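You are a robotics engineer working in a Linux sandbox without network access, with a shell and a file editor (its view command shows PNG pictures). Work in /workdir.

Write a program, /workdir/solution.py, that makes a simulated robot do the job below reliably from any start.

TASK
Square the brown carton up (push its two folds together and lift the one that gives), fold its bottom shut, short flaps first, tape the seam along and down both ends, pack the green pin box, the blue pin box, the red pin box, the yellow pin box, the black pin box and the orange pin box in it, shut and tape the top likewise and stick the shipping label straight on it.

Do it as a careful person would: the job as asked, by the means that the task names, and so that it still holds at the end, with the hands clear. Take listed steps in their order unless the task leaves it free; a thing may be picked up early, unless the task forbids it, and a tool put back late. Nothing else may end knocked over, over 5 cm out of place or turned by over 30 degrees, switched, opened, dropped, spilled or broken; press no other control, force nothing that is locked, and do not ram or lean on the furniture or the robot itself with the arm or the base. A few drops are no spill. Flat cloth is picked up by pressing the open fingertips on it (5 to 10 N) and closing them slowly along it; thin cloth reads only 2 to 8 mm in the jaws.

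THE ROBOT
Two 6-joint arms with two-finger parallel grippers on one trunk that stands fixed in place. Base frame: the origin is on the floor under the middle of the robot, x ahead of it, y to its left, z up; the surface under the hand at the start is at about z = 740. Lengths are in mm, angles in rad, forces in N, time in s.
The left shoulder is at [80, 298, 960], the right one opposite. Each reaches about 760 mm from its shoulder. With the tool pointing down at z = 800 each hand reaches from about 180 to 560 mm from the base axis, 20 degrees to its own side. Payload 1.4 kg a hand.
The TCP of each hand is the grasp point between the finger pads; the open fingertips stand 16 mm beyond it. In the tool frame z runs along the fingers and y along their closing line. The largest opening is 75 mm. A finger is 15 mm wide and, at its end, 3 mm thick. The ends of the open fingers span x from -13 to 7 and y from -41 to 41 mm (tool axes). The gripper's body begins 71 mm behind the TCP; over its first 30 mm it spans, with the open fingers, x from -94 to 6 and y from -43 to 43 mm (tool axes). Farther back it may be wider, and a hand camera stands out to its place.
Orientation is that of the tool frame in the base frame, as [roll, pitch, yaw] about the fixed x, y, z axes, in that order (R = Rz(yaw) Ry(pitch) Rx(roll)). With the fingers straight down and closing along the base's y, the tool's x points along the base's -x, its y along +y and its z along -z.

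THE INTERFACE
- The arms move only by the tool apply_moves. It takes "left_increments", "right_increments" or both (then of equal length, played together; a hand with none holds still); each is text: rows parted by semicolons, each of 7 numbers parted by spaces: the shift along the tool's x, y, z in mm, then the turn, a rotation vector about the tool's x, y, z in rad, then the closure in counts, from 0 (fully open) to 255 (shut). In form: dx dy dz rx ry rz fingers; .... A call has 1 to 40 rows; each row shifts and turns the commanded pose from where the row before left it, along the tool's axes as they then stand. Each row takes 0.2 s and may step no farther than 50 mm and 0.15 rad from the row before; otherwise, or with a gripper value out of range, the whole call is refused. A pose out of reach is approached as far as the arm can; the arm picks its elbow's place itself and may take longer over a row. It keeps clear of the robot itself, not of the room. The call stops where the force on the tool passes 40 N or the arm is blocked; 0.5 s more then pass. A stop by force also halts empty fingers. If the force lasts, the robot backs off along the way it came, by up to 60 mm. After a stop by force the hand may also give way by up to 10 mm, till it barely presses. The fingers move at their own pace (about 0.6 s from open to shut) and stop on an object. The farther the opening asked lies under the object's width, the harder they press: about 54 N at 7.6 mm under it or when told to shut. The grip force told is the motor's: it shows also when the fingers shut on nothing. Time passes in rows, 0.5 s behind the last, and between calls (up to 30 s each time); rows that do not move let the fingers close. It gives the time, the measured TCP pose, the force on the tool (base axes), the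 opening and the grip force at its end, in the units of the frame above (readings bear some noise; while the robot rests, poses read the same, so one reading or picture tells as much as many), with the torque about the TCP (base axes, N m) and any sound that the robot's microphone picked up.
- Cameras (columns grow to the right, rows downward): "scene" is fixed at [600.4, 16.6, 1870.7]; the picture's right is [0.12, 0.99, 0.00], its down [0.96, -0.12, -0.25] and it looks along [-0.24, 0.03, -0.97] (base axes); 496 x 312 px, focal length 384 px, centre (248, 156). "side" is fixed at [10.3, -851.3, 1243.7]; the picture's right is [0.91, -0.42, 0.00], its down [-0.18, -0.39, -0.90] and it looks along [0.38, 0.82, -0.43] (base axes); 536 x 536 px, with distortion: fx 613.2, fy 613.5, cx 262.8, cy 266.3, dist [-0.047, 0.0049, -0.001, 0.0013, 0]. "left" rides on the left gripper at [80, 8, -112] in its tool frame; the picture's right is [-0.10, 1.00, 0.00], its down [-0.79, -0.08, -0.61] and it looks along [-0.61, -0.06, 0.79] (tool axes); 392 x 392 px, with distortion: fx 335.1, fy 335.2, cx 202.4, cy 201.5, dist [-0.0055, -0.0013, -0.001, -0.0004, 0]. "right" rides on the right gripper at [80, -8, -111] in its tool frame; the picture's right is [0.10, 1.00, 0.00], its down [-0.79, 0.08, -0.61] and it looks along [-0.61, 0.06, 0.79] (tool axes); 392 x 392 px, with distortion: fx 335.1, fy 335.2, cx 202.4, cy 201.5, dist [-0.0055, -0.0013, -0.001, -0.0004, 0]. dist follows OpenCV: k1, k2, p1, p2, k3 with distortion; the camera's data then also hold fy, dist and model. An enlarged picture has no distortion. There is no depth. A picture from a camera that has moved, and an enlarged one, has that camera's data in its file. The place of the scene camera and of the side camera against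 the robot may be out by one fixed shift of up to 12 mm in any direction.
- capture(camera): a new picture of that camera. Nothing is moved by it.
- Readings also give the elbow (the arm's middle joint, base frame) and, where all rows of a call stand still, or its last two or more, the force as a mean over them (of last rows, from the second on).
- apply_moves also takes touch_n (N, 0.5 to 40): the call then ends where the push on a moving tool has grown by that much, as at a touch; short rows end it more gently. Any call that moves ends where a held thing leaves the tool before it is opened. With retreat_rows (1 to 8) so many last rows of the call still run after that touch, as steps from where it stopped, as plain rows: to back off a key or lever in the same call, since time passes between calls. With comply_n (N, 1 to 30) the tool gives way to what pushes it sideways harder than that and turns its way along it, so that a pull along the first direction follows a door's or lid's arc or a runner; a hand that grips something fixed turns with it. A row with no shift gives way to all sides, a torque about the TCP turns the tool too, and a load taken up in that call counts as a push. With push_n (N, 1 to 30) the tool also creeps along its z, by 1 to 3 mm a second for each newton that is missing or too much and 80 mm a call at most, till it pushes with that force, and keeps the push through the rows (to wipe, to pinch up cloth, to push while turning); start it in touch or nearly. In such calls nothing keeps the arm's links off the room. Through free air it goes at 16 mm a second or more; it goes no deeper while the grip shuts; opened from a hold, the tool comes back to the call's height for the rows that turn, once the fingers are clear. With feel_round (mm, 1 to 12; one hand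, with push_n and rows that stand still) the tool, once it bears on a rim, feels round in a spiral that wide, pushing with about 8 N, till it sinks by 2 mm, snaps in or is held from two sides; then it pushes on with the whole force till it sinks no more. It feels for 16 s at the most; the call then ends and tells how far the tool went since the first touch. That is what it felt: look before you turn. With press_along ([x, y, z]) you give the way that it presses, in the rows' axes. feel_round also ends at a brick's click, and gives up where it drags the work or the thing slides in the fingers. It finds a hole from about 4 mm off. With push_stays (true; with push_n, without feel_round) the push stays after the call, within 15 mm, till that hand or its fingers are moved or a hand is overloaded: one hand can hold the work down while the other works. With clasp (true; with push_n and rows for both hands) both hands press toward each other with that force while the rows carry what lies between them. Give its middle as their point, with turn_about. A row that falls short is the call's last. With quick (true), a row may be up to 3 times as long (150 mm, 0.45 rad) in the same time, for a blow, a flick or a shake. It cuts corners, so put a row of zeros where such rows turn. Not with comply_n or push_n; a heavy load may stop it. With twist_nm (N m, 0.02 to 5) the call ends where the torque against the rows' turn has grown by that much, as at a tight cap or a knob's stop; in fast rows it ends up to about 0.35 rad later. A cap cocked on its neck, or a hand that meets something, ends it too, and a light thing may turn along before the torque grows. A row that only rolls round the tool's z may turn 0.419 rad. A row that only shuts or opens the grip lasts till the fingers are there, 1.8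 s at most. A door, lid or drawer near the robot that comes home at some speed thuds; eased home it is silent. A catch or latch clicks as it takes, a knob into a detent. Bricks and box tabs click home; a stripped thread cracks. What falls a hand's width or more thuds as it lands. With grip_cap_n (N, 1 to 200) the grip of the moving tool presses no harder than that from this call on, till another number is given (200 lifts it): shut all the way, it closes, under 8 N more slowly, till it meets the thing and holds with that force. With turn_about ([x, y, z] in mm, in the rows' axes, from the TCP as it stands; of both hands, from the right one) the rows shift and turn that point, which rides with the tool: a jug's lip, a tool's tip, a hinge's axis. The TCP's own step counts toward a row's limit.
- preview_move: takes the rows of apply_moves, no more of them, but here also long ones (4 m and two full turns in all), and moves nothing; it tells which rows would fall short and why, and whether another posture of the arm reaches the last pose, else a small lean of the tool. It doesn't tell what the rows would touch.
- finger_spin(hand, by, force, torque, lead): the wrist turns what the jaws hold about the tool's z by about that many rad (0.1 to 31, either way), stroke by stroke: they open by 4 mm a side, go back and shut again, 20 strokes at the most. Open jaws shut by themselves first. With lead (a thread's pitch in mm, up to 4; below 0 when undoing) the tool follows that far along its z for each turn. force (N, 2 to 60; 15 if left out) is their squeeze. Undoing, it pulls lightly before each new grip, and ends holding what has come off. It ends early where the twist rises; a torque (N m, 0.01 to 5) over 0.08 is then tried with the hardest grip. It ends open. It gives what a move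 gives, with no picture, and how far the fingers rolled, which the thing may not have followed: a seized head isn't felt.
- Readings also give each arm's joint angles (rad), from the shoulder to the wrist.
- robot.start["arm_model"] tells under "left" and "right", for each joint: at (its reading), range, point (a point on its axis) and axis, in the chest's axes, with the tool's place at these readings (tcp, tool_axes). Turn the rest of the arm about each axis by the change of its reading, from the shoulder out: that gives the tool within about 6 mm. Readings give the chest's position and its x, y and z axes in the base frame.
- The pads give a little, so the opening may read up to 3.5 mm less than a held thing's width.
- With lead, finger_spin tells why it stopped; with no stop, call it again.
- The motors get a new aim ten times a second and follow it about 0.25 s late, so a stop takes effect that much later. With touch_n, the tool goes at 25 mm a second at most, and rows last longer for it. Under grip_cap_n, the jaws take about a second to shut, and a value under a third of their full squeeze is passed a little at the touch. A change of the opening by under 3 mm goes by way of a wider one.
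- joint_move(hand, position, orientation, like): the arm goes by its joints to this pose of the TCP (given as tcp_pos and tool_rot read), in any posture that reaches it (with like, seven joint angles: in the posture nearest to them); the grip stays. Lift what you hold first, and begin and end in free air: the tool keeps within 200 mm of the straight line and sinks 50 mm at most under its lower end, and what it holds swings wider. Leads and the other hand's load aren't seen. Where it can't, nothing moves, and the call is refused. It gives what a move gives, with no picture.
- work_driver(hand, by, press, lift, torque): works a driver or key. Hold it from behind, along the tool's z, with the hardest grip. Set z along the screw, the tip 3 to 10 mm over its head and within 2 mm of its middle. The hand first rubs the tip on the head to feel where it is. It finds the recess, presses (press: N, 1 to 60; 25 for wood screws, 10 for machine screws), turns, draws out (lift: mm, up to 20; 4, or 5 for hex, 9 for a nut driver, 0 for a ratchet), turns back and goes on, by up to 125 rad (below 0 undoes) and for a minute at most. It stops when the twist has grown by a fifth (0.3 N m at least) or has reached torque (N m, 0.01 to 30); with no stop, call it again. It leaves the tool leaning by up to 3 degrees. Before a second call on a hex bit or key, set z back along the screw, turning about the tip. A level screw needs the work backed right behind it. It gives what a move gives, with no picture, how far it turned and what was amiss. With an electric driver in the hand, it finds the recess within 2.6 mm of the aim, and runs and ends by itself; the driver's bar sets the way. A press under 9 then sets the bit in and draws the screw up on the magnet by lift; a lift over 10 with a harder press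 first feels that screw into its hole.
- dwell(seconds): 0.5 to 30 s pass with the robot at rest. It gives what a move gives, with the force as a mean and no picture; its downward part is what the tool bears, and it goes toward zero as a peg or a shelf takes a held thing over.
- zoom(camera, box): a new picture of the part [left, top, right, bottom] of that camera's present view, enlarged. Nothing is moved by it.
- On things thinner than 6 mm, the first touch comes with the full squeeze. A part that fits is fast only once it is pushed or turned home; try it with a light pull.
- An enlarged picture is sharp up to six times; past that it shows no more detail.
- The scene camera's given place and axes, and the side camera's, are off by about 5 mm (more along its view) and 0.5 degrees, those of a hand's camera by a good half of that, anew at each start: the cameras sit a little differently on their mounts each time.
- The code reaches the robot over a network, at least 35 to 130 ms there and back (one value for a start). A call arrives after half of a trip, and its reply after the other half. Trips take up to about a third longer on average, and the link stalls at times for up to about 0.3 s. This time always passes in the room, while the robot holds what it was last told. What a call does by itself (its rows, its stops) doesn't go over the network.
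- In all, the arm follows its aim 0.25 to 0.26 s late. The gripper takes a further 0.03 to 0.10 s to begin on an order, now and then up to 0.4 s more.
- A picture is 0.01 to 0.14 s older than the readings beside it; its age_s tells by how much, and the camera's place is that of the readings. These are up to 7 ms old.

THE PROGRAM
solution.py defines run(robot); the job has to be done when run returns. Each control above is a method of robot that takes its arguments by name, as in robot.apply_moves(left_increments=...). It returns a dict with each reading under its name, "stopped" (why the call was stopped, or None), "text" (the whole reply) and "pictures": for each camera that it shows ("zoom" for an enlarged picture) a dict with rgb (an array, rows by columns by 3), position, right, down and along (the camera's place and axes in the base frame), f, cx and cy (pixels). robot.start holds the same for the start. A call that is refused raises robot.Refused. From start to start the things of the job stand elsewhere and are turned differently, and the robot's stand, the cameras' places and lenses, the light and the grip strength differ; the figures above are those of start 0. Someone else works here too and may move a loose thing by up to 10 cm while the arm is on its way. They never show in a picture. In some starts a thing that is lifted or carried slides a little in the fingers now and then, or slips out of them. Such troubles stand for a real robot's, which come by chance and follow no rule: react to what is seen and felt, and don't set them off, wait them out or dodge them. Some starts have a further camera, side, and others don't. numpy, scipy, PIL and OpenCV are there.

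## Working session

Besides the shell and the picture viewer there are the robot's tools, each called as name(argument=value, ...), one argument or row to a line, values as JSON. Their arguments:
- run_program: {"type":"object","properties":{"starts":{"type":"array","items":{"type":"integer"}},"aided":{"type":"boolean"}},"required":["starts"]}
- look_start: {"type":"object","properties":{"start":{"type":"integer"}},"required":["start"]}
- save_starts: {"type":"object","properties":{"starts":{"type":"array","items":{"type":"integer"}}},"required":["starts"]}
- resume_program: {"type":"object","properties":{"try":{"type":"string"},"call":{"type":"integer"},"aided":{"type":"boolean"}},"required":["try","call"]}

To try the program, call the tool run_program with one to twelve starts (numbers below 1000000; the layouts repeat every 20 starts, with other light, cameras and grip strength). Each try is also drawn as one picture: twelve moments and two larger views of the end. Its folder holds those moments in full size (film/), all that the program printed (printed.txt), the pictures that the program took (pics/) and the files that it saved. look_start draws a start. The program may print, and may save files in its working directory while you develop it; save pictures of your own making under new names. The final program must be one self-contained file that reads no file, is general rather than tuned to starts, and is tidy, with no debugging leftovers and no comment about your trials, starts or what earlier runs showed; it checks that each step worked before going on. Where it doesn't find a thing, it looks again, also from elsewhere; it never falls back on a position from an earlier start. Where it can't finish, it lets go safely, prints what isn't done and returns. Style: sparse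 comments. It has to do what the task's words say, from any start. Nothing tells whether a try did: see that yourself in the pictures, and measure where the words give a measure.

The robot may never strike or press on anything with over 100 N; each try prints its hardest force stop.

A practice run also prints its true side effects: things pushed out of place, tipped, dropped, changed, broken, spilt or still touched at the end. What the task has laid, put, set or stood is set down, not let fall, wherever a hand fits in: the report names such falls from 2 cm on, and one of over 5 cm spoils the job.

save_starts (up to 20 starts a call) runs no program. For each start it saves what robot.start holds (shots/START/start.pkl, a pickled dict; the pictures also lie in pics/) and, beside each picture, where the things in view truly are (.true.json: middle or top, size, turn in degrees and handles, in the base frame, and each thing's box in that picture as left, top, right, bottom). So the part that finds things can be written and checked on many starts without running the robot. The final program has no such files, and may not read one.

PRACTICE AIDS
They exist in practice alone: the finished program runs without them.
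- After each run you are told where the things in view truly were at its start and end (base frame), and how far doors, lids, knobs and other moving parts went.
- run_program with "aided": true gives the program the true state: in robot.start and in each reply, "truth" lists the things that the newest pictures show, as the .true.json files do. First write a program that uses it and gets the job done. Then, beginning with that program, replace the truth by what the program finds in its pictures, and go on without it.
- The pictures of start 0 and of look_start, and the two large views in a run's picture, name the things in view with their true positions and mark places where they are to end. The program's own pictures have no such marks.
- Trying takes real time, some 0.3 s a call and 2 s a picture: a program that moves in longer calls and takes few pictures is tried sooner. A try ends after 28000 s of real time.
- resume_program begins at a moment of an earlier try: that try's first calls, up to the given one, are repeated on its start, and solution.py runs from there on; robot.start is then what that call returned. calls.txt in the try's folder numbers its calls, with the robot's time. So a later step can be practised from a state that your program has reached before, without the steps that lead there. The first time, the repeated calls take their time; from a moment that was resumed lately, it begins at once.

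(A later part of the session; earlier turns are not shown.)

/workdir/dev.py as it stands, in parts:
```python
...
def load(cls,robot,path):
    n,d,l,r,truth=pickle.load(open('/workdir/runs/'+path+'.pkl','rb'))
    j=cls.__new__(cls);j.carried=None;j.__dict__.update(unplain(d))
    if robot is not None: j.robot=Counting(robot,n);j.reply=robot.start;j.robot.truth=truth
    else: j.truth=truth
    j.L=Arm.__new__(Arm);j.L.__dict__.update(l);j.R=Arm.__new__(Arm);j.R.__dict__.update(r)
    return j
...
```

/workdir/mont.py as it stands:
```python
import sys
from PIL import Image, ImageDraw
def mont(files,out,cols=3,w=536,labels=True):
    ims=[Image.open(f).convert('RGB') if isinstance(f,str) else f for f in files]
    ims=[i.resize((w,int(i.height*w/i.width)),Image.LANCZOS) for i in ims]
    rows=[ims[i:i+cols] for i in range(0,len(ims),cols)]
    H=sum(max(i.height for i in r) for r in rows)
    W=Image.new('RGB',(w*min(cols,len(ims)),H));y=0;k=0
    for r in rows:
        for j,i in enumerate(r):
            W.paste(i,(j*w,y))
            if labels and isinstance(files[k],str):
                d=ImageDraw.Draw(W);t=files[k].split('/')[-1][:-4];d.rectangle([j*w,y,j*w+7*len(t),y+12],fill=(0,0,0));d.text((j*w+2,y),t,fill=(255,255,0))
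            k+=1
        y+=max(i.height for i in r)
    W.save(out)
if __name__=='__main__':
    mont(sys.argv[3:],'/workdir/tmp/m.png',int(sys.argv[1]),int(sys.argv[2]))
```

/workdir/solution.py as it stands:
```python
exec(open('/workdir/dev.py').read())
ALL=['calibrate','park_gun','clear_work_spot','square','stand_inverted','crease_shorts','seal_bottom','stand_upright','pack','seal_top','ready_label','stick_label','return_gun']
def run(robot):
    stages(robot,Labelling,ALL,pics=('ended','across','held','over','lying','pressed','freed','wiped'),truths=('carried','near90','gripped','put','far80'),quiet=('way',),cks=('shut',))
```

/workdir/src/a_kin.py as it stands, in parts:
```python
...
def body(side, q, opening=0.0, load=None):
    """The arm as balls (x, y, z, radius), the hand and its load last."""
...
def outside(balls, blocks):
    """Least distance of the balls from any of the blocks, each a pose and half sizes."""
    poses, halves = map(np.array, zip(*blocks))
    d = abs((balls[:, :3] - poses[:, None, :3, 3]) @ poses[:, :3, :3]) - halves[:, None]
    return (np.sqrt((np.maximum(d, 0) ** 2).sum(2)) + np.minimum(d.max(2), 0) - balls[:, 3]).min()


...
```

run_program(
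  starts=[0,1,4,5,6,9,12],
  aided=true,
)

```text
start 0: the program ran to its end; ended at 361 s after 171 calls; force stops 0; side effects: none; picture: runs/048_start0/film.png
truly, at the start (base frame, mm): brown carton middle [435.0, 86.0, 742.0], turned -84.0 degrees; pin box middle [315.0, 317.0, 755.0], turned -93.0 degrees; brown carton inside top [393.0, 82.0, 823.0], turned -84.0 degrees; pin box middle [355.0, 459.0, 755.0], turned -163.0 degrees; pin box middle [396.0, 262.0, 755.0], turned -49.0 degrees; pin box middle [507.0, 438.0, 755.0], turned -114.0 degrees; pin box middle [525.0, 305.0, 755.0], turned -119.0 degrees; pin box middle [601.0, 437.0, 755.0], turned -71.0 degrees; shipping label middle [326.0, -472.0, 815.0], turned -85.0 degrees; brown carton front bottom flap middle [347.0, 78.0, 742.0], turned to 0.0 degrees (shut 90.0, open 0.0); brown carton left bottom flap middle [347.0, 108.0, 748.0], turned to 0.0 degrees (shut 90.0, open 0.0); brown carton back bottom flap middle [362.0, -81.0, 751.0], turned to 0.0 degrees (shut 90.0, open 0.0); brown carton right bottom flap middle [369.0, -111.0, 745.0], turned to -0.0 degrees (shut 90.0, open 0.0); brown carton left wall middle [432.0, 116.0, 748.0], turned to 2.0 degrees (shut 90.0, open 0.0); brown carton back wall middle [451.0, -73.0, 751.0], turned to 178.0 degrees (shut 90.0, open 0.0); brown carton right wall middle [454.0, -103.0, 745.0], turned to 2.0 degrees (shut 90.0, open 0.0)
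truly, at the end (base frame, mm): brown carton middle [439.0, 13.0, 742.0], turned -86.0 degrees; pin box middle [315.0, 317.0, 755.0], turned -93.0 degrees; brown carton inside top [397.0, 10.0, 823.0], turned -86.0 degrees; pin box middle [355.0, 459.0, 755.0], turned -163.0 degrees; pin box middle [396.0, 262.0, 755.0], turned -49.0 degrees; pin box middle [507.0, 438.0, 755.0], turned -114.0 degrees; pin box middle [525.0, 305.0, 755.0], turned -119.0 degrees; pin box middle [601.0, 437.0, 755.0], turned -71.0 degrees; shipping label middle [326.0, -472.0, 815.0], turned -85.0 degrees; brown carton back bottom flap middle [361.0, -135.0, 818.0], turned to 0.0 degrees (shut 90.0, open 0.0); brown carton back wall middle [449.0, -129.0, 818.0], turned to 152.9 degrees (shut 90.0, open 0.0); brown carton left bottom flap middle [351.0, 46.0, 782.0], turned to 0.0 degrees (shut 90.0, open 0.0); brown carton left wall middle [435.0, 53.0, 782.0], turned to 27.1 degrees (shut 90.0, open 0.0); brown carton back top flap middle [538.0, -122.0, 818.0], turned to 0.0 degrees (shut 90.0, open 0.0); brown carton left top flap middle [520.0, 59.0, 782.0], turned to 0.0 degrees (shut 90.0, open 0.0); brown carton right bottom flap middle [368.0, -175.0, 778.0], turned to -0.0 degrees (shut 90.0, open 0.0)
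truly, parts that move: brown carton front bottom flap turns from 90 (shut) to 0 (open) degrees: 0 at the start, 0 to 0.1 on the way, 0.1 at the end; brown carton left bottom flap turns from 90 (shut) to 0 (open) degrees: 0 at the start, 0 to 0 on the way, 0 at the end; brown carton back bottom flap turns from 90 (shut) to 0 (open) degrees: 0 at the start, 0 to 0 on the way, 0 at the end; brown carton right bottom flap turns from 90 (shut) to 0 (open) degrees: -0 at the start, -0 to -0 on the way, -0 at the end; brown carton left wall turns from 90 (shut) to 0 (open) degrees: 2 at the start, 2 to 100.8 on the way, 27.1 at the end; brown carton back wall turns from 90 (shut) to 0 (open) degrees: 178 at the start, 79.2 to 178 on the way, 152.9 at the end; brown carton right wall turns from 90 (shut) to 0 (open) degrees: 2 at the start, 2 to 100.8 on the way, 27.1 at the end; brown carton left top flap turns from 90 (shut) to 0 (open) degrees: 0 at the start, 0 to 0 on the way, 0 at the end

start 1: the program ran to its end; ended at 306 s after 185 calls; force stops 0; side effects: pk carton left is still touched; pk carton back is still touched; picture: runs/048_start1/film.png
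truly, at the start (base frame, mm): brown carton middle [378.0, 80.0, 742.0], turned -90.0 degrees; pin box middle [650.0, 338.0, 755.0], turned -124.0 degrees; brown carton inside top [336.0, 80.0, 823.0], turned -90.0 degrees; pin box middle [545.0, 404.0, 755.0], turned 3.0 degrees; pin box middle [390.0, 318.0, 755.0], turned 109.0 degrees; pin box middle [310.0, 333.0, 755.0], turned -103.0 degrees; pin box middle [513.0, 264.0, 755.0], turned -161.0 degrees; pin box middle [433.0, 435.0, 755.0], turned -45.0 degrees; shipping label middle [405.0, -471.0, 815.0], turned -82.0 degrees; brown carton back bottom flap middle [289.0, -80.0, 751.0], turned to 0.0 degrees (shut 90.0, open 0.0); brown carton right bottom flap middle [293.0, -110.0, 745.0], turned to -0.0 degrees (shut 90.0, open 0.0); brown carton front bottom flap middle [289.0, 80.0, 742.0], turned to 0.0 degrees (shut 90.0, open 0.0); brown carton back wall middle [378.0, -80.0, 751.0], turned to 178.0 degrees (shut 90.0, open 0.0); brown carton left bottom flap middle [293.0, 110.0, 748.0], turned to 0.0 degrees (shut 90.0, open 0.0); brown carton right wall middle [378.0, -111.0, 745.0], turned to 2.0 degrees (shut 90.0, open 0.0); brown carton left wall middle [378.0, 110.0, 748.0], turned to 2.0 degrees (shut 90.0, open 0.0)
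truly, at the end (base frame, mm): brown carton middle [390.0, 45.0, 742.0], turned -99.0 degrees; pin box middle [650.0, 338.0, 755.0], turned -124.0 degrees; brown carton inside top [349.0, 52.0, 824.0], turned -99.0 degrees; pin box middle [545.0, 404.0, 755.0], turned 3.0 degrees; pin box middle [390.0, 318.0, 755.0], turned 109.0 degrees; pin box middle [310.0, 333.0, 755.0], turned -103.0 degrees; pin box middle [513.0, 264.0, 755.0], turned -161.0 degrees; pin box middle [433.0, 435.0, 755.0], turned -45.0 degrees; shipping label middle [405.0, -471.0, 815.0], turned -82.0 degrees; brown carton right wall middle [359.0, -143.0, 744.0], turned to 2.0 degrees (shut 90.0, open 0.0); brown carton left wall middle [395.0, 75.0, 749.0], turned to 2.0 degrees (shut 90.0, open 0.0); brown carton left top flap middle [479.0, 61.0, 749.0], turned to 0.3 degrees (shut 90.0, open 0.0); brown carton right top flap middle [443.0, -156.0, 744.0], turned to -0.1 degrees (shut 90.0, open 0.0); brown carton back wall middle [364.0, -113.0, 751.0], turned to 178.0 degrees (shut 90.0, open 0.0); brown carton right bottom flap middle [275.0, -128.0, 745.0], turned to 0.4 degrees (shut 90.0, open 0.0); brown carton back top flap middle [452.0, -127.0, 751.0], turned to 0.4 degrees (shut 90.0, open 0.0)
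truly, parts that move: brown carton back bottom flap turns from 90 (shut) to 0 (open) degrees: 0 at the start, 0 to 0 on the way, 0 at the end; brown carton right bottom flap turns from 90 (shut) to 0 (open) degrees: -0 at the start, -0 to 0.4 on the way, 0.4 at the end; brown carton front bottom flap turns from 90 (shut) to 0 (open) degrees: 0 at the start, 0 to 1 on the way, 1 at the end; brown carton back wall turns from 90 (shut) to 0 (open) degrees: 178 at the start, 178 to 178 on the way, 178 at the end; brown carton left bottom flap turns from 90 (shut) to 0 (open) degrees: 0 at the start, -0.6 to 0 on the way, -0.6 at the end; brown carton right wall turns from 90 (shut) to 0 (open) degrees: 2 at the start, 2 to 2 on the way, 2 at the end; brown carton left wall turns from 90 (shut) to 0 (open) degrees: 2 at the start, 2 to 2 on the way, 2 at the end; brown carton left top flap turns from 90 (shut) to 0 (open) degrees: 0 at the start, 0 to 0.3 on the way, 0.3 at the end

start 4: the program ran to its end; ended at 450 s after 187 calls; force stops 0; side effects: none; picture: runs/048_start4/film.png
truly, at the start (base frame, mm): brown carton middle [304.0, -27.0, 742.0], turned -82.0 degrees; pin box middle [208.0, 188.0, 755.0], turned 95.0 degrees; brown carton inside top [262.0, -33.0, 823.0], turned -82.0 degrees; pin box middle [288.0, 354.0, 755.0], turned 60.0 degrees; pin box middle [316.0, 188.0, 755.0], turned 138.0 degrees; pin box middle [529.0, 258.0, 755.0], turned -24.0 degrees; pin box middle [435.0, 200.0, 755.0], turned -101.0 degrees; pin box middle [562.0, 366.0, 755.0], turned -151.0 degrees; shipping label middle [413.0, -562.0, 815.0], turned -109.0 degrees; brown carton left wall middle [300.0, 3.0, 748.0], turned to 2.0 degrees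 (shut 90.0, open 0.0); brown carton left bottom flap middle [215.0, -9.0, 748.0], turned to 0.0 degrees (shut 90.0, open 0.0); brown carton front bottom flap middle [216.0, -39.0, 742.0], turned to 0.0 degrees (shut 90.0, open 0.0); brown carton left top flap middle [384.0, 14.0, 748.0], turned to 0.0 degrees (shut 90.0, open 0.0); brown carton front top flap middle [392.0, -15.0, 742.0], turned to 0.0 degrees (shut 90.0, open 0.0); brown carton back wall middle [326.0, -185.0, 751.0], turned to 178.0 degrees (shut 90.0, open 0.0); brown carton back bottom flap middle [238.0, -198.0, 751.0], turned to 0.0 degrees (shut 90.0, open 0.0)
truly, at the end (base frame, mm): brown carton middle [319.0, -54.0, 742.0], turned -87.0 degrees; pin box middle [208.0, 188.0, 755.0], turned 95.0 degrees; brown carton inside top [277.0, -56.0, 823.0], turned -87.0 degrees; pin box middle [288.0, 354.0, 755.0], turned 60.0 degrees; pin box middle [316.0, 188.0, 755.0], turned 138.0 degrees; pin box middle [529.0, 258.0, 755.0], turned -24.0 degrees; pin box middle [435.0, 200.0, 755.0], turned -101.0 degrees; pin box middle [562.0, 366.0, 755.0], turned -151.0 degrees; shipping label middle [413.0, -562.0, 815.0], turned -109.0 degrees; brown carton left bottom flap middle [232.0, -20.0, 779.0], turned to 0.0 degrees (shut 90.0, open 0.0); brown carton left wall middle [317.0, -15.0, 779.0], turned to 24.7 degrees (shut 90.0, open 0.0); brown carton back wall middle [327.0, -199.0, 813.0], turned to 155.3 degrees (shut 90.0, open 0.0); brown carton back bottom flap middle [239.0, -204.0, 813.0], turned to 0.0 degrees (shut 90.0, open 0.0); brown carton left top flap middle [402.0, -11.0, 779.0], turned to 0.0 degrees (shut 90.0, open 0.0); brown carton back top flap middle [416.0, -194.0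, 813.0], turned to 0.0 degrees (shut 90.0, open 0.0); brown carton front bottom flap middle [231.0, -58.0, 742.0], turned to 0.2 degrees (shut 90.0, open 0.0)
truly, parts that move: brown carton left wall turns from 90 (shut) to 0 (open) degrees: 2 at the start, 2 to 100.6 on the way, 24.7 at the end; brown carton left bottom flap turns from 90 (shut) to 0 (open) degrees: 0 at the start, 0 to 0 on the way, 0 at the end; brown carton front bottom flap turns from 90 (shut) to 0 (open) degrees: 0 at the start, 0 to 0.2 on the way, 0.2 at the end; brown carton left top flap turns from 90 (shut) to 0 (open) degrees: 0 at the start, 0 to 0 on the way, 0 at the end; brown carton front top flap turns from 90 (shut) to 0 (open) degrees: 0 at the start, 0 to 0.2 on the way, 0.2 at the end; brown carton back wall turns from 90 (shut) to 0 (open) degrees: 178 at the start, 79.4 to 178 on the way, 155.3 at the end; brown carton back bottom flap turns from 90 (shut) to 0 (open) degrees: 0 at the start, 0 to 0 on the way, 0 at the end; brown carton right bottom flap turns from 90 (shut) to 0 (open) degrees: -0 at the start, -0 to -0 on the way, -0 at the end

start 5: the program ran to its end; ended at 767 s after 442 calls; force stops 1, the hardest at 42 N; side effects: none; picture: runs/048_start5/film.png
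truly, at the start (base frame, mm): brown carton middle [375.0, 85.0, 742.0], turned -90.0 degrees; pin box middle [485.0, 466.0, 755.0], turned 18.0 degrees; brown carton inside top [333.0, 85.0, 823.0], turned -90.0 degrees; pin box middle [252.0, 391.0, 755.0], turned -11.0 degrees; pin box middle [270.0, 489.0, 755.0], turned 87.0 degrees; pin box middle [386.0, 443.0, 755.0], turned 118.0 degrees; pin box middle [549.0, 364.0, 755.0], turned -82.0 degrees; pin box middle [466.0, 275.0, 755.0], turned -149.0 degrees; shipping label middle [375.0, -445.0, 815.0], turned -90.0 degrees; brown carton back bottom flap middle [286.0, -75.0, 751.0], turned to 0.0 degrees (shut 90.0, open 0.0); brown carton front bottom flap middle [286.0, 85.0, 742.0], turned to 0.0 degrees (shut 90.0, open 0.0); brown carton left bottom flap middle [290.0, 115.0, 748.0], turned to 0.0 degrees (shut 90.0, open 0.0); brown carton back wall middle [375.0, -75.0, 751.0], turned to 178.0 degrees (shut 90.0, open 0.0); brown carton left wall middle [375.0, 115.0, 748.0], turned to 2.0 degrees (shut 90.0, open 0.0); brown carton back top flap middle [464.0, -75.0, 751.0], turned to 0.0 degrees (shut 90.0, open 0.0); brown carton front top flap middle [464.0, 85.0, 742.0], turned to 0.0 degrees (shut 90.0, open 0.0)
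truly, at the end (base frame, mm): brown carton middle [388.0, -166.0, 790.0], turned 38.0 degrees; pin box middle [482.0, -167.0, 762.0], turned 45.0 degrees; brown carton inside top [439.0, -230.0, 748.0], turned 38.0 degrees; pin box middle [433.0, -236.0, 761.0], turned 65.0 degrees; pin box middle [269.0, 489.0, 755.0], turned 87.0 degrees; pin box middle [386.0, 443.0, 755.0], turned 118.0 degrees; pin box middle [549.0, 364.0, 755.0], turned -82.0 degrees; pin box middle [466.0, 275.0, 755.0], turned -149.0 degrees; shipping label middle [376.0, -446.0, 815.0], turned -91.0 degrees; brown carton front top flap middle [387.0, -165.0, 879.0], turned to -1.4 degrees (shut 90.0, open 0.0); brown carton left top flap middle [353.0, -298.0, 875.0], turned to -1.4 degrees (shut 90.0, open 0.0); brown carton right top flap middle [529.0, -158.0, 875.0], turned to -0.2 degrees (shut 90.0, open 0.0); brown carton back top flap middle [494.0, -290.0, 879.0], turned to 1.0 degrees (shut 90.0, open 0.0); brown carton left wall middle [353.0, -298.0, 790.0], turned to 87.7 degrees (shut 90.0, open 0.0); brown carton front bottom flap middle [413.0, -198.0, 742.0], turned to 90.1 degrees (shut 90.0, open 0.0); brown carton right wall middle [529.0, -159.0, 790.0], turned to 87.7 degrees (shut 90.0, open 0.0)
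truly, parts that move: brown carton back bottom flap turns from 90 (shut) to 0 (open) degrees: 0 at the start, 0 to 90.4 on the way, 90 at the end; brown carton front bottom flap turns from 90 (shut) to 0 (open) degrees: 0 at the start, -5.2 to 90.4 on the way, 90.1 at the end; brown carton left bottom flap turns from 90 (shut) to 0 (open) degrees: 0 at the start, 0 to 171.4 on the way, 89.8 at the end; brown carton back wall turns from 90 (shut) to 0 (open) degrees: 178 at the start, 45 to 178 on the way, 92.3 at the end; brown carton left wall turns from 90 (shut) to 0 (open) degrees: 2 at the start, 2 to 135 on the way, 87.7 at the end; brown carton back top flap turns from 90 (shut) to 0 (open) degrees: 0 at the start, -1.6 to 1.5 on the way, 1 at the end; brown carton front top flap turns from 90 (shut) to 0 (open) degrees: 0 at the start, -9.2 to 2.7 on the way, -1.4 at the end; brown carton left top flap turns from 90 (shut) to 0 (open) degrees: 0 at the start, -1.4 to 0 on the way, -1.4 at the end

start 6: the program ran to its end; ended at 1043 s after 638 calls; force stops 0; side effects: pk carton back top is still touched; picture: runs/048_start6/film.png
truly, at the start (base frame, mm): brown carton middle [339.0, -93.0, 742.0], turned -90.0 degrees; pin box middle [318.0, 136.0, 755.0], turned 20.0 degrees; brown carton inside top [297.0, -93.0, 823.0], turned -90.0 degrees; pin box middle [225.0, 219.0, 755.0], turned -111.0 degrees; pin box middle [309.0, 316.0, 755.0], turned -179.0 degrees; pin box middle [521.0, 259.0, 755.0], turned 89.0 degrees; pin box middle [466.0, 135.0, 755.0], turned -159.0 degrees; pin box middle [334.0, 217.0, 755.0], turned 4.0 degrees; shipping label middle [307.0, -613.0, 815.0], turned -69.0 degrees; brown carton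 left bottom flap middle [255.0, -63.0, 748.0], turned to 0.0 degrees (shut 90.0, open 0.0); brown carton front bottom flap middle [251.0, -93.0, 742.0], turned to 0.0 degrees (shut 90.0, open 0.0); brown carton left wall middle [340.0, -63.0, 748.0], turned to 2.0 degrees (shut 90.0, open 0.0); brown carton left top flap middle [424.0, -63.0, 748.0], turned to 0.0 degrees (shut 90.0, open 0.0); brown carton front top flap middle [428.0, -94.0, 742.0], turned to 0.0 degrees (shut 90.0, open 0.0); brown carton back bottom flap middle [250.0, -253.0, 751.0], turned to 0.0 degrees (shut 90.0, open 0.0); brown carton back wall middle [339.0, -253.0, 751.0], turned to 178.0 degrees (shut 90.0, open 0.0)
truly, at the end (base frame, mm): brown carton middle [434.0, -96.0, 790.0], turned -56.0 degrees; pin box middle [385.0, -111.0, 761.0], turned 124.0 degrees; brown carton inside top [366.0, -142.0, 748.0], turned -56.0 degrees; pin box middle [334.0, -146.0, 761.0], turned 127.0 degrees; pin box middle [433.0, -184.0, 762.0], turned 126.0 degrees; pin box middle [382.0, -214.0, 762.0], turned 125.0 degrees; pin box middle [421.0, -166.0, 792.0], turned 126.0 degrees; pin box middle [372.0, -199.0, 792.0], turned -56.0 degrees; shipping label middle [307.0, -613.0, 815.0], turned -69.0 degrees; brown carton left wall middle [305.0, -52.0, 790.0], turned to 87.7 degrees (shut 90.0, open 0.0); brown carton left top flap middle [329.0, -84.0, 835.0], turned to 88.6 degrees (shut 90.0, open 0.0); brown carton left bottom flap middle [329.0, -84.0, 745.0], turned to 89.7 degrees (shut 90.0, open 0.0); brown carton back wall middle [302.0, -193.0, 790.0], turned to 92.3 degrees (shut 90.0, open 0.0); brown carton back top flap middle [298.0, -195.0, 879.0], turned to -5.5 degrees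 (shut 90.0, open 0.0); brown carton back bottom flap middle [335.0, -170.0, 742.0], turned to 90.0 degrees (shut 90.0, open 0.0); brown carton front top flap middle [411.0, -111.0, 868.0], turned to 42.9 degrees (shut 90.0, open 0.0)
truly, parts that move: brown carton left bottom flap turns from 90 (shut) to 0 (open) degrees: 0 at the start, 0 to 171.7 on the way, 89.7 at the end; brown carton front bottom flap turns from 90 (shut) to 0 (open) degrees: 0 at the start, -8.4 to 90.4 on the way, 90 at the end; brown carton left wall turns from 90 (shut) to 0 (open) degrees: 2 at the start, 2 to 98.5 on the way, 87.7 at the end; brown carton left top flap turns from 90 (shut) to 0 (open) degrees: 0 at the start, -1.4 to 90 on the way, 88.6 at the end; brown carton front top flap turns from 90 (shut) to 0 (open) degrees: 0 at the start, -3.2 to 90.3 on the way, 42.9 at the end; brown carton back bottom flap turns from 90 (shut) to 0 (open) degrees: 0 at the start, -1.2 to 90.4 on the way, 90 at the end; brown carton back wall turns from 90 (shut) to 0 (open) degrees: 178 at the start, 45 to 178 on the way, 92.3 at the end; brown carton right bottom flap turns from 90 (shut) to 0 (open) degrees: -0 at the start, -0 to 171.1 on the way, 89.7 at the end

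start 9: the program ran to its end; ended at 345 s after 194 calls; force stops 0; side effects: none; picture: runs/048_start9/film.png
truly, at the start (base frame, mm): brown carton middle [302.0, 130.0, 742.0], turned -90.0 degrees; pin box middle [315.0, 465.0, 755.0], turned -4.0 degrees; brown carton inside top [260.0, 130.0, 823.0], turned -90.0 degrees; pin box middle [385.0, 287.0, 755.0], turned 0.0 degrees; pin box middle [436.0, 457.0, 755.0], turned 110.0 degrees; pin box middle [298.0, 385.0, 755.0], turned 14.0 degrees; pin box middle [250.0, 300.0, 755.0], turned -20.0 degrees; pin box middle [521.0, 387.0, 755.0], turned -75.0 degrees; shipping label middle [246.0, -429.0, 815.0], turned -80.0 degrees; brown carton back wall middle [301.0, -30.0, 751.0], turned to 178.0 degrees (shut 90.0, open 0.0); brown carton back bottom flap middle [212.0, -29.0, 751.0], turned to 0.0 degrees (shut 90.0, open 0.0); brown carton front bottom flap middle [213.0, 131.0, 742.0], turned to 0.0 degrees (shut 90.0, open 0.0); brown carton left wall middle [302.0, 160.0, 748.0], turned to 2.0 degrees (shut 90.0, open 0.0); brown carton left bottom flap middle [217.0, 161.0, 748.0], turned to 0.0 degrees (shut 90.0, open 0.0); brown carton back top flap middle [390.0, -30.0, 751.0], turned to 0.0 degrees (shut 90.0, open 0.0); brown carton front top flap middle [391.0, 130.0, 742.0], turned to 0.0 degrees (shut 90.0, open 0.0)
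truly, at the end (base frame, mm): brown carton middle [320.0, 63.0, 742.0], turned -97.0 degrees; pin box middle [315.0, 465.0, 755.0], turned -4.0 degrees; brown carton inside top [278.0, 67.0, 823.0], turned -97.0 degrees; pin box middle [385.0, 287.0, 755.0], turned 0.0 degrees; pin box middle [436.0, 457.0, 755.0], turned 110.0 degrees; pin box middle [298.0, 385.0, 755.0], turned 14.0 degrees; pin box middle [250.0, 300.0, 755.0], turned -20.0 degrees; pin box middle [521.0, 387.0, 755.0], turned -75.0 degrees; shipping label middle [246.0, -429.0, 815.0], turned -80.0 degrees; brown carton left wall middle [324.0, 93.0, 748.0], turned to 2.0 degrees (shut 90.0, open 0.0); brown carton left top flap middle [408.0, 83.0, 748.0], turned to 0.3 degrees (shut 90.0, open 0.0); brown carton back wall middle [302.0, -96.0, 751.0], turned to 178.0 degrees (shut 90.0, open 0.0); brown carton back top flap middle [390.0, -106.0, 751.0], turned to 0.5 degrees (shut 90.0, open 0.0); brown carton left bottom flap middle [239.0, 102.0, 749.0], turned to -0.2 degrees (shut 90.0, open 0.0); brown carton front top flap middle [409.0, 52.0, 742.0], turned to 0.0 degrees (shut 90.0, open 0.0); brown carton back bottom flap middle [214.0, -86.0, 751.0], turned to 0.4 degrees (shut 90.0, open 0.0)
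truly, parts that move: brown carton back wall turns from 90 (shut) to 0 (open) degrees: 178 at the start, 178 to 178 on the way, 178 at the end; brown carton back bottom flap turns from 90 (shut) to 0 (open) degrees: 0 at the start, 0 to 0.4 on the way, 0.4 at the end; brown carton front bottom flap turns from 90 (shut) to 0 (open) degrees: 0 at the start, 0 to 0.6 on the way, 0.6 at the end; brown carton left wall turns from 90 (shut) to 0 (open) degrees: 2 at the start, 2 to 2 on the way, 2 at the end; brown carton left bottom flap turns from 90 (shut) to 0 (open) degrees: 0 at the start, -0.2 to 0.2 on the way, -0.2 at the end; brown carton back top flap turns from 90 (shut) to 0 (open) degrees: 0 at the start, 0 to 0.5 on the way, 0.5 at the end; brown carton front top flap turns from 90 (shut) to 0 (open) degrees: 0 at the start, 0 to 0.4 on the way, 0 at the end; brown carton left top flap turns from 90 (shut) to 0 (open) degrees: 0 at the start, 0 to 0.3 on the way, 0.3 at the end

start 12: the program ran to its end; ended at 329 s after 187 calls; force stops 0; side effects: none; picture: runs/048_start12/film.png
truly, at the start (base frame, mm): brown carton middle [329.0, 134.0, 742.0], turned -94.0 degrees; pin box middle [259.0, 349.0, 755.0], turned -42.0 degrees; brown carton inside top [287.0, 137.0, 823.0], turned -94.0 degrees; pin box middle [303.0, 535.0, 755.0], turned -102.0 degrees; pin box middle [368.0, 302.0, 755.0], turned -172.0 degrees; pin box middle [379.0, 430.0, 755.0], turned 80.0 degrees; pin box middle [482.0, 370.0, 755.0], turned -17.0 degrees; pin box middle [530.0, 520.0, 755.0], turned -52.0 degrees; shipping label middle [376.0, -434.0, 815.0], turned -70.0 degrees; brown carton back bottom flap middle [230.0, -20.0, 751.0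], turned to 0.0 degrees (shut 90.0, open 0.0); brown carton back wall middle [319.0, -25.0, 751.0], turned to 178.0 degrees (shut 90.0, open 0.0); brown carton front bottom flap middle [240.0, 140.0, 742.0], turned to 0.0 degrees (shut 90.0, open 0.0); brown carton left bottom flap middle [246.0, 169.0, 748.0], turned to 0.0 degrees (shut 90.0, open 0.0); brown carton left wall middle [331.0, 164.0, 748.0], turned to 2.0 degrees (shut 90.0, open 0.0); brown carton back top flap middle [407.0, -31.0, 751.0], turned to 0.0 degrees (shut 90.0, open 0.0); brown carton front top flap middle [417.0, 129.0, 742.0], turned to 0.0 degrees (shut 90.0, open 0.0)
truly, at the end (base frame, mm): brown carton middle [330.0, 96.0, 742.0], turned -100.0 degrees; pin box middle [259.0, 349.0, 755.0], turned -42.0 degrees; brown carton inside top [288.0, 104.0, 823.0], turned -100.0 degrees; pin box middle [303.0, 535.0, 755.0], turned -102.0 degrees; pin box middle [368.0, 302.0, 755.0], turned -172.0 degrees; pin box middle [379.0, 430.0, 755.0], turned 80.0 degrees; pin box middle [482.0, 370.0, 755.0], turned -17.0 degrees; pin box middle [530.0, 520.0, 755.0], turned -52.0 degrees; shipping label middle [376.0, -434.0, 815.0], turned -70.0 degrees; brown carton left wall middle [335.0, 126.0, 748.0], turned to 2.0 degrees (shut 90.0, open 0.0); brown carton back wall middle [302.0, -61.0, 751.0], turned to 178.0 degrees (shut 90.0, open 0.0); brown carton back top flap middle [390.0, -77.0, 751.0], turned to 0.5 degrees (shut 90.0, open 0.0); brown carton left top flap middle [419.0, 111.0, 748.0], turned to 0.3 degrees (shut 90.0, open 0.0); brown carton left bottom flap middle [251.0, 141.0, 749.0], turned to -0.4 degrees (shut 90.0, open 0.0); brown carton front top flap middle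 [417.0, 81.0, 742.0], turned to 0.1 degrees (shut 90.0, open 0.0); brown carton back bottom flap middle [215.0, -46.0, 751.0], turned to -0.0 degrees (shut 90.0, open 0.0)
truly, parts that move: brown carton back bottom flap turns from 90 (shut) to 0 (open) degrees: 0 at the start, 0 to 0.1 on the way, -0 at the end; brown carton back wall turns from 90 (shut) to 0 (open) degrees: 178 at the start, 178 to 178 on the way, 178 at the end; brown carton front bottom flap turns from 90 (shut) to 0 (open) degrees: 0 at the start, 0 to 0.8 on the way, 0.8 at the end; brown carton left bottom flap turns from 90 (shut) to 0 (open) degrees: 0 at the start, -0.7 to 0 on the way, -0.4 at the end; brown carton left wall turns from 90 (shut) to 0 (open) degrees: 2 at the start, 2 to 2 on the way, 2 at the end; brown carton back top flap turns from 90 (shut) to 0 (open) degrees: 0 at the start, 0 to 0.5 on the way, 0.5 at the end; brown carton front top flap turns from 90 (shut) to 0 (open) degrees: 0 at the start, -0.1 to 0.1 on the way, 0.1 at the end; brown carton left top flap turns from 90 (shut) to 0 (open) degrees: 0 at the start, 0 to 0.3 on the way, 0.3 at the end
```

```bash
cd /workdir; for k in 1 9 12; do echo "== $k"; grep -E " met | lifted|failed|GAVE|Error" runs/048_start$k/log.txt | cut -c1-100 | sed 's/ C\[.*//' | head -9; done
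```

```text
== 1
108s #60 met [21.4 111.8 1.2] [16.3 -271.1 1.9] [0.2 5.6 3.3] [-1.0 -1.6 0.8] 
114s #65 failed stopped in row 5 (right hand): the arm was blocked; the commanded pose is now the me
140s #79 met [21.3 112.7 1.1] [9.4 -269.8 -0.2] [0.5 6.6 4.2] [-0.8 -0.6 0.5] 
146s #84 failed stopped in row 6 (right hand): the arm was blocked; the commanded pose is now the me
171s #98 met [22.2 113.4 1.3] [10.9 -270.1 -0.2] [0.8 6.0 5.2] [-1.4 -1.7 1.6] 
177s #103 failed stopped in row 6 (right hand): the arm was blocked (hand on something outside); the
203s #118 met [21.6 112.7 1.3] [10.9 -271.6 -0.2] [1.9 5.2 3.6] [-0.8 -1.3 2.0] 
208s #123 failed stopped in row 6 (right hand): the arm was blocked; the commanded pose is now the m
235s #138 met [21.4 111.3 1.0] [11.0 -272.2 0.6] [0.6 5.4 3.2] [-0.5 -1.9 0.8] 
== 9
155s #76 met [21.0 112.5 -0.8] [12.0 -272.0 2.7] [0.8 5.6 3.8] [-0.8 -2.2 0.6] 
161s #81 failed stopped in row 5 (right hand): the arm was blocked; the commanded pose is now the me
189s #97 met [25.1 112.3 -0.3] [9.7 -271.8 4.1] [-0.1 6.3 3.7] [-0.8 -2.0 0.3] 
195s #102 failed stopped in row 6 (right hand): the arm was blocked; the commanded pose is now the m
222s #116 met [21.2 111.4 -1.0] [10.5 -273.2 2.5] [0.7 5.3 4.3] [-1.7 -2.0 0.7] 
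228s #121 failed stopped in row 6 (right hand): the arm was blocked; the commanded pose is now the m
257s #137 met [23.5 109.6 -0.5] [13.9 -274.1 4.4] [0.8 4.0 2.0] [-0.8 -2.1 -0.7] 
263s #142 failed stopped in row 6 (right hand): the arm was blocked; the commanded pose is now the m
290s #157 met [18.6 102.5 11.5] [13.2 -266.3 27.1] [0.1 -0.4 -0.6] [0.5 -0.2 -0.2] 
== 12
145s #72 met [23.4 113.5 1.2] [9.7 -273.1 3.3] [1.7 6.0 3.9] [-1.1 -2.2 0.9] 
151s #77 failed stopped in row 5 (right hand): the arm was blocked (hand on something outside); the 
180s #93 met [23.2 110.8 1.1] [11.1 -274.5 5.3] [0.5 4.3 1.5] [-1.0 -2.3 -0.5] 
186s #98 failed stopped in row 6 (right hand): the arm was blocked; the commanded pose is now the me
214s #114 met [23.7 114.1 0.9] [12.5 -271.5 5.7] [2.3 5.2 2.9] [-0.8 -1.9 1.1] 
220s #119 failed stopped in row 6 (right hand): the arm was blocked; the commanded pose is now the m
247s #133 met [14.3 103.8 16.7] [14.4 -266.5 36.8] [1.2 1.3 -1.3] [-0.5 -0.6 0.5] 
247s #135 failed the fingers are not at the carton's folds
272s #148 met [12.5 103.5 17.9] [12.4 -267.2 38.1] [-0.1 0.9 -0.3] [-1.0 -1.2 -0.4] 
```

```bash
cd /workdir && for k in 0 4; do echo "== $k"; grep -E " met |lifted|upright|top |past 1[04]|locate|failed|GAVE|Error" runs/048_start$k/log.txt | cut -c1-135 | sed 's/ box\[.*//' | head -14; done; grep -E " met |lifted" runs/048_start[56]/log.txt | cut -c15-130
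```

```text
== 0
123s #66 met [19.8 107.5 1.5] [12.4 -275.6 1.1] [-0.9 4.5 4.2] [-0.9 -1.7 1.3] 
133s #70 lifted 10.77 [23.4 107.7 1.7] [9.2 -253.5 66.0] [-3.4 25.3 0.4] [0.6 -23.7 8.2] 
141s #76 upright [24.0 107.0 1.5] [13.6 -91.5 144.1] 
159s #87 top [19.7 101.2 1.8] [3.8 -140.1 139.2] [-0.6 -0.6 0.2] 
164s #89 past 100 [-11.7 -17.0 -29.0] [-1.8 -1.6 -0.3] 
169s #92 past 140 [0.1 -10.6 -3.3] [-2.2 -1.6 -0.1] 
174s #96 failed the carton's fold slipped from the fingers C[439, 13, 742] yaw-86 tilt0 backW=153 leftW=27 rightW=27
183s #102 locate 5 (0.11,0.12,0.13,0.15,0.15,0.26,0.20) <438,13,740|4.5> from <432,46,740|6.1> C[439, 13, 742] yaw-86 tilt0
183s #103 locate 5 (0.16,0.14,0.16,0.16,0.18,0.26,0.20) <438,13,740|4.5> from <432,46,740|6.1> C[439, 13, 742] yaw-86 tilt0
193s #105 locate 0 (0.12,0.10,0.04,0.04,0.02,0.11,0.11) <445,114,740|2.2> from <432,46,740|6.1> C[439, 13, 742] yaw-86 tilt0 backW=153 
200s #107 locate 5 (0.13,0.03,0.01,0.08,0.12,0.15,0.14) <433,9,740|4.6> from <432,46,740|6.1> C[439, 13, 742] yaw-86 tilt0 backW=153 le
200s #109 failed the carton was not found as it should stand C[439, 13, 742] yaw-86 tilt0 backW=153 leftW=27
214s #114 locate 5 (0.11,0.12,0.13,0.14,0.15,0.26,0.20) <438,13,740|4.5> from <432,46,740|6.1> C[439, 13, 742] yaw-86 tilt0
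214s #115 locate 5 (0.18,0.14,0.16,0.16,0.18,0.27,0.20) <438,13,740|4.5> from <432,46,740|6.1> C[439, 13, 742] yaw-86 tilt0
== 4
163s #83 met [14.9 108.1 3.8] [13.6 -274.8 0.9] [-1.7 5.2 3.0] [-0.1 -2.7 -0.3] 
173s #87 lifted 8.53 [18.2 108.5 3.8] [11.3 -258.7 56.0] [-3.0 24.1 -0.7] [0.7 -24.7 7.2] 
182s #93 upright [18.1 107.8 3.7] [11.9 -91.5 141.9] 
201s #103 top [16.6 106.8 4.0] [1.2 -137.3 149.6] [-0.6 -0.2 -0.1] 
206s #105 past 100 [-16.9 -15.5 -17.7] [-1.3 -0.4 0.4] 
212s #108 past 140 [-6.3 -6.3 -2.4] [-1.1 -0.9 0.4] 
217s #112 failed the carton's fold slipped from the fingers C[319, -54, 742] yaw-87 tilt0 backW=155 rightW=25
228s #118 locate 5 (0.14,0.12,0.12,0.12,0.10,0.21,0.19) <313,-49,740|3.0> from <308,-20,740|4.8> C[319, -54, 742] yaw-87 tilt0 backW=15
228s #119 locate 5 (0.19,0.15,0.12,0.13,0.13,0.20,0.18) <313,-49,740|3.5> from <308,-20,740|4.8> C[319, -54, 742] yaw-87 tilt0 backW=15
242s #121 locate 0 (0.13,0.10,0.09,0.10,0.07,0.06,0.11) <351,59,740|-1.1> from <308,-20,740|4.8> C[319, -54, 742] yaw-87 tilt0 backW=15
250s #123 locate 6 (0.13,0.04,0.04,0.07,0.12,0.16,0.18) <321,-45,740|3.3> from <308,-20,740|4.8> C[319, -54, 742] yaw-87 tilt0 backW=15
250s #125 failed the carton was not found as it should stand C[319, -54, 742] yaw-87 tilt0 backW=155 leftW=25
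268s #130 locate 5 (0.13,0.12,0.12,0.12,0.11,0.22,0.19) <313,-49,740|3.0> from <308,-20,740|4.8> C[319, -54, 742] yaw-87 tilt0 backW=15
268s #131 locate 5 (0.19,0.15,0.12,0.13,0.13,0.20,0.17) <313,-49,740|3.3> from <308,-20,740|4.8> C[319, -54, 742] yaw-87 tilt0 backW=15
5/log.txt:154s #85 met [18.4 107.6 2.1] [11.6 -272.7 -0.6] [0.8 4.4 1.6] [-0.2 -1.5 0.8] 
5/log.txt:164s #89 lifted 11.71 [11.6 106.7 1.8] [34.0 -252.3 64.5] [-1.0 23.8 0.1] [-1.5 -23.8 8.1] 
6/log.txt:176s #108 met [17.0 111.5 2.7] [12.2 -271.8 -0.1] [0.6 4.4 4.0] [1.3 -0.8 0.1] 
6/log.txt:185s #112 lifted 8.28 [21.5 107.9 3.1] [4.8 -258.8 57.6] [0.1 24.2 -0.9] [-2.2 -24.1 7.1] 
```

```bash
cd /workdir && grep -h STOP runs/048_start{1,9,12}/log.txt | cut -c1-150 | head -6; echo == 5; sed -n '/CHECKPOINT stand_upright/,$p' runs/048_start5/log.txt | sed 's/ box\[.*//; s/ from <.*//' | cut -c1-150 | head -32; echo == 6; sed -n '/CHECKPOINT pack/,$p' runs/048_start6/log.txt | sed 's/ from <.*//;s/ box\[.*//' | cut -c1-170 | head -24
```

```text
   STOP 63 stopped in row 5 (right hand): the arm was blocked; the commanded pose [-0.5, 0.1, 0.2] [-0.2, 0.2, 0.8]
   STOP 82 stopped in row 6 (right hand): the arm was blocked; the commanded pose [-0.5, 0.8, 0.8] [0.1, -0.5, 0.1]
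   STOP 101 stopped in row 6 (right hand): the arm was blocked (hand on something  [0.4, 0.7, 1.0] [-0.2, -0.8, 1.1]
   STOP 121 stopped in row 6 (right hand): the arm was blocked; the commanded pose [0.1, 0.7, 1.2] [-0.2, 0.2, 0.2]
   STOP 141 stopped in row 5 (right hand): the arm was blocked (hand on something  [0.1, 1.8, 0.2] [-0.9, 0.2, -0.2]
   STOP 160 stopped in row 6 (right hand): the arm was blocked; the commanded pose [-0.2, 0.3, 0.1] [0.2, -1.5, -0.4]
== 5
CHECKPOINT stand_upright call 298 t 529.8
530s #299 locate 0 (0.51) <323,-40,740|-0.1>
530s #299 clasp (81.50,0,35) 1.00 
541s #305 drawing 2.40 
553s #312 locate 0 (0.47) <333,-94,740|40.2>
553s #314 locate 0 (0.46) <333,-95,740|40.1>
559s #319 boxseen <-2,-1,0|180.0> 
565s #323 gripped green 43.70 ([-0.1 -0.1 1.1],43.70) [-0.1 -0.4 -3.4] C[399, -46, 790] yaw-50 tilt90
579s #333 put [32.4 -43.3 21.1] [-1.1 1.0 0.1] C[400, -40, 790] yaw-51 tilt90
594s #340 locate 0 (0.48) <333,-86,740|39.6>
599s #345 boxseen <-2,-2,0|-180.0> 
606s #350 gripped blue 43.80 ([0.9 0.2 1.4],43.80) [-0.3 0.4 -2.4] C[400, -40, 790] yaw-51 tilt90
620s #360 put [31.2 -4.6 19.9] [-0.9 0.7 0.9] C[402, -36, 790] yaw-50 tilt90
636s #367 locate 0 (0.50) <335,-83,740|40.4>
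639s #370 boxseen <-8,-0,0|-179.8> 
646s #375 gripped red 43.60 ([0.4 -0.3 0.8],43.60) [1.0 -0.3 -2.3] C[401, -35, 790] yaw-50 tilt90
   STOP 380 stopped in row 2 (left hand): the force on the tool passed its limit a [0.6, -0.7, 3.7] [0.1, 0.0, -0.8]
659s #382 failed stopped in row 2 (left hand): the force on the tool passed its limit at 42 N (the readings C[400, -38, 790] yaw-50 tilt90
   TEXT 383 left hand out of reach, approached as far as the arm can: row 7 (row 7: the arm can't take that pose from this posture; short by 5.0 mm an
688s #401 locate 0 (0.12) <331,-130,740|38.3>
688s #402 locate 0 (0.18) <378,-196,740|38.0>
696s #404 locate 0 (0.10) <307,-48,740|37.8>
699s #406 locate 0 (0.15) <358,-138,740|17.7>
699s #408 failed the carton was not found as it should stand C[388, -166, 790] yaw38 tilt90
721s #417 locate 0 (0.12) <331,-130,740|38.2>
721s #418 locate 0 (0.17) <378,-196,740|38.0>
729s #420 locate 0 (0.09) <287,-80,740|2.9>
732s #422 locate 0 (0.14) <356,-133,740|18.0>
732s #424 failed the carton was not found as it should stand C[388, -166, 790] yaw38 tilt90
754s #433 locate 0 (0.12) <331,-129,740|38.1>
754s #434 locate 0 (0.17) <378,-196,740|38.0>
762s #436 locate 0 (0.09) <307,-48,740|35.9>
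== 6
CHECKPOINT pack call 478 t 779.4
785s #480 locate 0 (0.47) <338,-73,740|40.1>
785s #480 clasp (81.50,0,35) 1.00 
792s #484 drawing 2.50 
804s #491 locate 0 (0.39) <355,-147,740|36.6>
817s #497 shorts [31.3 50.4 104.0] [-30.5 -44.0 97.8] 
821s #502 across [31.3 49.2 105.2] [-33.6 -10.0 95.1] C[421, -98, 790] yaw-54 tilt90
823s #504 held [-34.0 -10.0 96.7] C[420, -98, 790] yaw-54 tilt90
828s #508 pinch 2.50 
831s #509 far55 
833s #510 clasp (33,0.70,90) 0.73 
845s #515 far80 [-1.3 77.9 107.4] C[422, -105, 790] yaw-54 tilt90
847s #516 far90 [26.1 83.3 106.2] 
856s #521 near90 [18.6 83.6 106.0] [-25.7 -12.7 102.0] C[422, -105, 790] yaw-54 tilt90
   STOP 522 stopped in row 5 (left hand): the arm was blocked (hand on something o [1.1, 0.9, 2.7] [0.9, -0.7, 3.5]
   TEXT 522 left hand out of reach, approached as far as the arm can: row 4 (row 4: the arm would meet the robot's body; short by 5.0 mm and 0.052 rad)
858s #524 failed stopped in row 5 (left hand): the arm was blocked (hand on something outside); the command C[422, -105, 790] yaw-54 tilt90 btf=84 ftf=69
871s #531 locate 0 (0.37) <356,-156,740|36.4>
   TEXT 535 left hand out of reach, approached as far as the arm can: row 3 (row 3: the arm would meet the robot's body; short by 16.0 mm and 0.035 rad)
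CHECKPOINT shut535 call 535 t 880.9
881s #535 shut [4.1 111.6 96.0] 
881s #536 locate 0 (0.24) <357,-156,740|36.3>
894s #543 above 0.91 (1.87,0.02) 
914s #554 roll -92 12 [2.9 -108.5 19.9] [-1.4 9.9 0.0] 0 
```

```bash
cd /workdir && sed -n '376,384p' runs/048_start5/calls.txt | tr '\n' ';'; grep " put " runs/048_start6/log.txt | cut -c1-100; grep -E "TEXT|STOP|SOUND" runs/048_start6/log.txt | head -5 | cut -c1-170; rm -f tmp/m.png; python mont.py 3 440 $(ls runs/048_start5/s*failed_side.png | head -1) $(ls runs/048_start6/s*held*) $(ls runs/048_start6/s*failed*side*|head -1) $(ls runs/048_start6/s*failed.png|head -1) $(ls runs/048_start5/s*failed.png|head -1); cat > /tmp/a.py <<'EOF'
exec(open('/workdir/dev.py').read())
j=load(Labelling,None,'048_start6/ck_shut535')
L=j.L
for T in (L.cmd,L.read):
    q=ik(-1,T)[0];b=body(-1,q,75);print(T[:3,3],q.round(2).tolist())
    print([(i,round(outside(x[None],[(PLATFORM[0],vec(135,410,42))])),round(outside(x[None],[MAST]))) for i,x in enumerate(b) if i>3 and min(outside(x[None],[PLATFORM]),outside(x[None],[MAST]))<70], b[21])
EOF
python /tmp/a.py
```

```text
376 653.2 s apply_moves;377 654.1 s apply_moves;378 656.7 s apply_moves;379 657.7 s apply_moves;380 658.7 s apply_moves;381 658.8 s zoom;382 659.1 s capture;383 661.2 s apply_moves;384 662.1 s joint_move;593s #349 put [31.6 -2.4 18.2] [-1.5 2.0 0.9] C[396, -42, 790] yaw-50 tilt90
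627s #370 put [-30.8 -5.3 20.1] [0.1 -0.5 0.5] C[395, -42, 790] yaw-50 tilt90
679s #410 put [27.5 -59.7 13.7] [-1.8 0.1 8.2] C[403, -47, 790] yaw-50 tilt90
714s #432 put [-32.6 -45.6 19.8] [0.8 -0.8 0.5] C[399, -29, 790] yaw-48 tilt90
746s #454 put [31.0 -35.4 47.8] [-0.8 0.6 1.1] C[397, -22, 790] yaw-50 tilt90
777s #477 put [-31.5 -37.0 51.2] [0.3 -0.2 0.0] C[397, -22, 790] yaw-50 tilt90
   SOUND 217 ['heard: snap']
   SOUND 252 ['heard: snap']
   STOP 522 stopped in row 5 (left hand): the arm was blocked (hand on something o [1.1, 0.9, 2.7] [0.9, -0.7, 3.5]
   TEXT 522 left hand out of reach, approached as far as the arm can: row 4 (row 4: the arm would meet the robot's body; short by 5.0 mm and 0.052 rad)
   TEXT 535 left hand out of reach, approached as far as the arm can: row 3 (row 3: the arm would meet the robot's body; short by 16.0 mm and 0.035 rad)
[238.8   7.6 769.3] [1.05, 0.42, 2.27, 0.05, 1.65, 0.09]
[(13, 72, 162), (14, 56, 168), (15, 72, 197), (16, 47, 172), (17, 53, 176), (18, 81, 210), (20, 43, 173), (21, 14, 156), (23, 58, 196)] [166.5 101.  840.   18. ]
[279.7 -59.9 848.7] [1.05, 0.29, 2.19, -0.08, 1.67, 0.08]
[(16, 78, 197), (20, 72, 197), (21, 45, 171)] [198.4  47.4 877.4  18. ]
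```

View /workdir/tmp/m.png

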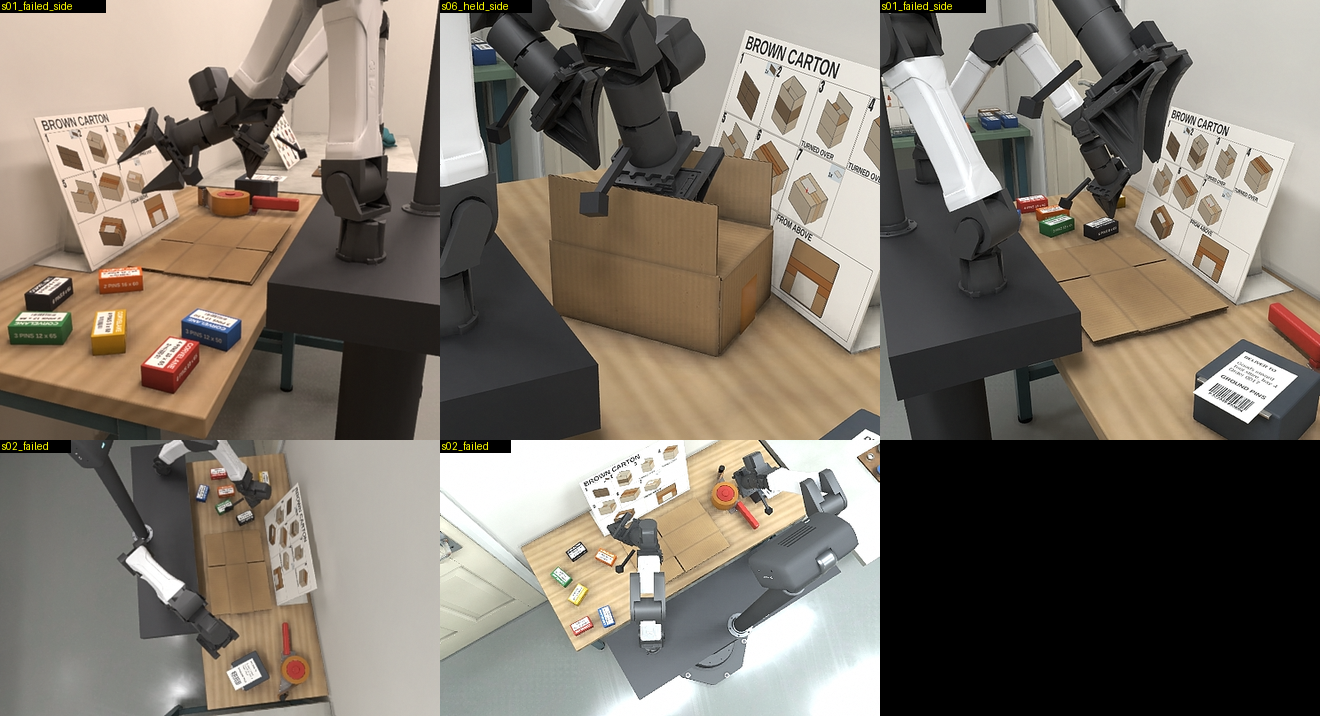

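```bash
cd /workdir && grep -h " failed" runs/048_start[56]/log.txt | sed 's/ C\[.*//' | cut -c1-110 | head -12; ls runs/048_start5/s*fail* | head -6 | tr '\n' ' '; rm -f tmp/m.png; python mont.py 2 600 $(ls runs/048_start5/s*failed_side.png | sed -n 2p) $(ls runs/048_start5/s*failed.png | sed -n 2p)
```

```text
77s #42 failed stopped in row 5 (right hand): the held thing left the tool; the commanded pose is now the
659s #382 failed stopped in row 2 (left hand): the force on the tool passed its limit at 42 N (the readings
699s #408 failed the carton was not found as it should stand
732s #424 failed the carton was not found as it should stand
766s #440 failed the carton was not found as it should stand
766s #442 failed end
106s #63 failed the black pin box was missed
858s #524 failed stopped in row 5 (left hand): the arm was blocked (hand on something outside); the command
937s #574 failed the tape did not take
1004s #612 failed the long flaps do not lie flat
1024s #625 failed the long flaps do not lie flat
1042s #636 failed the long flaps do not lie flat
runs/048_start5/s01_failed_side.png runs/048_start5/s02_failed.png runs/048_start5/s05_failed_side.png runs/048_start5/s06_failed.png runs/048_start5/s11_failed_side.png runs/048_start5/s12_failed.png 
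```

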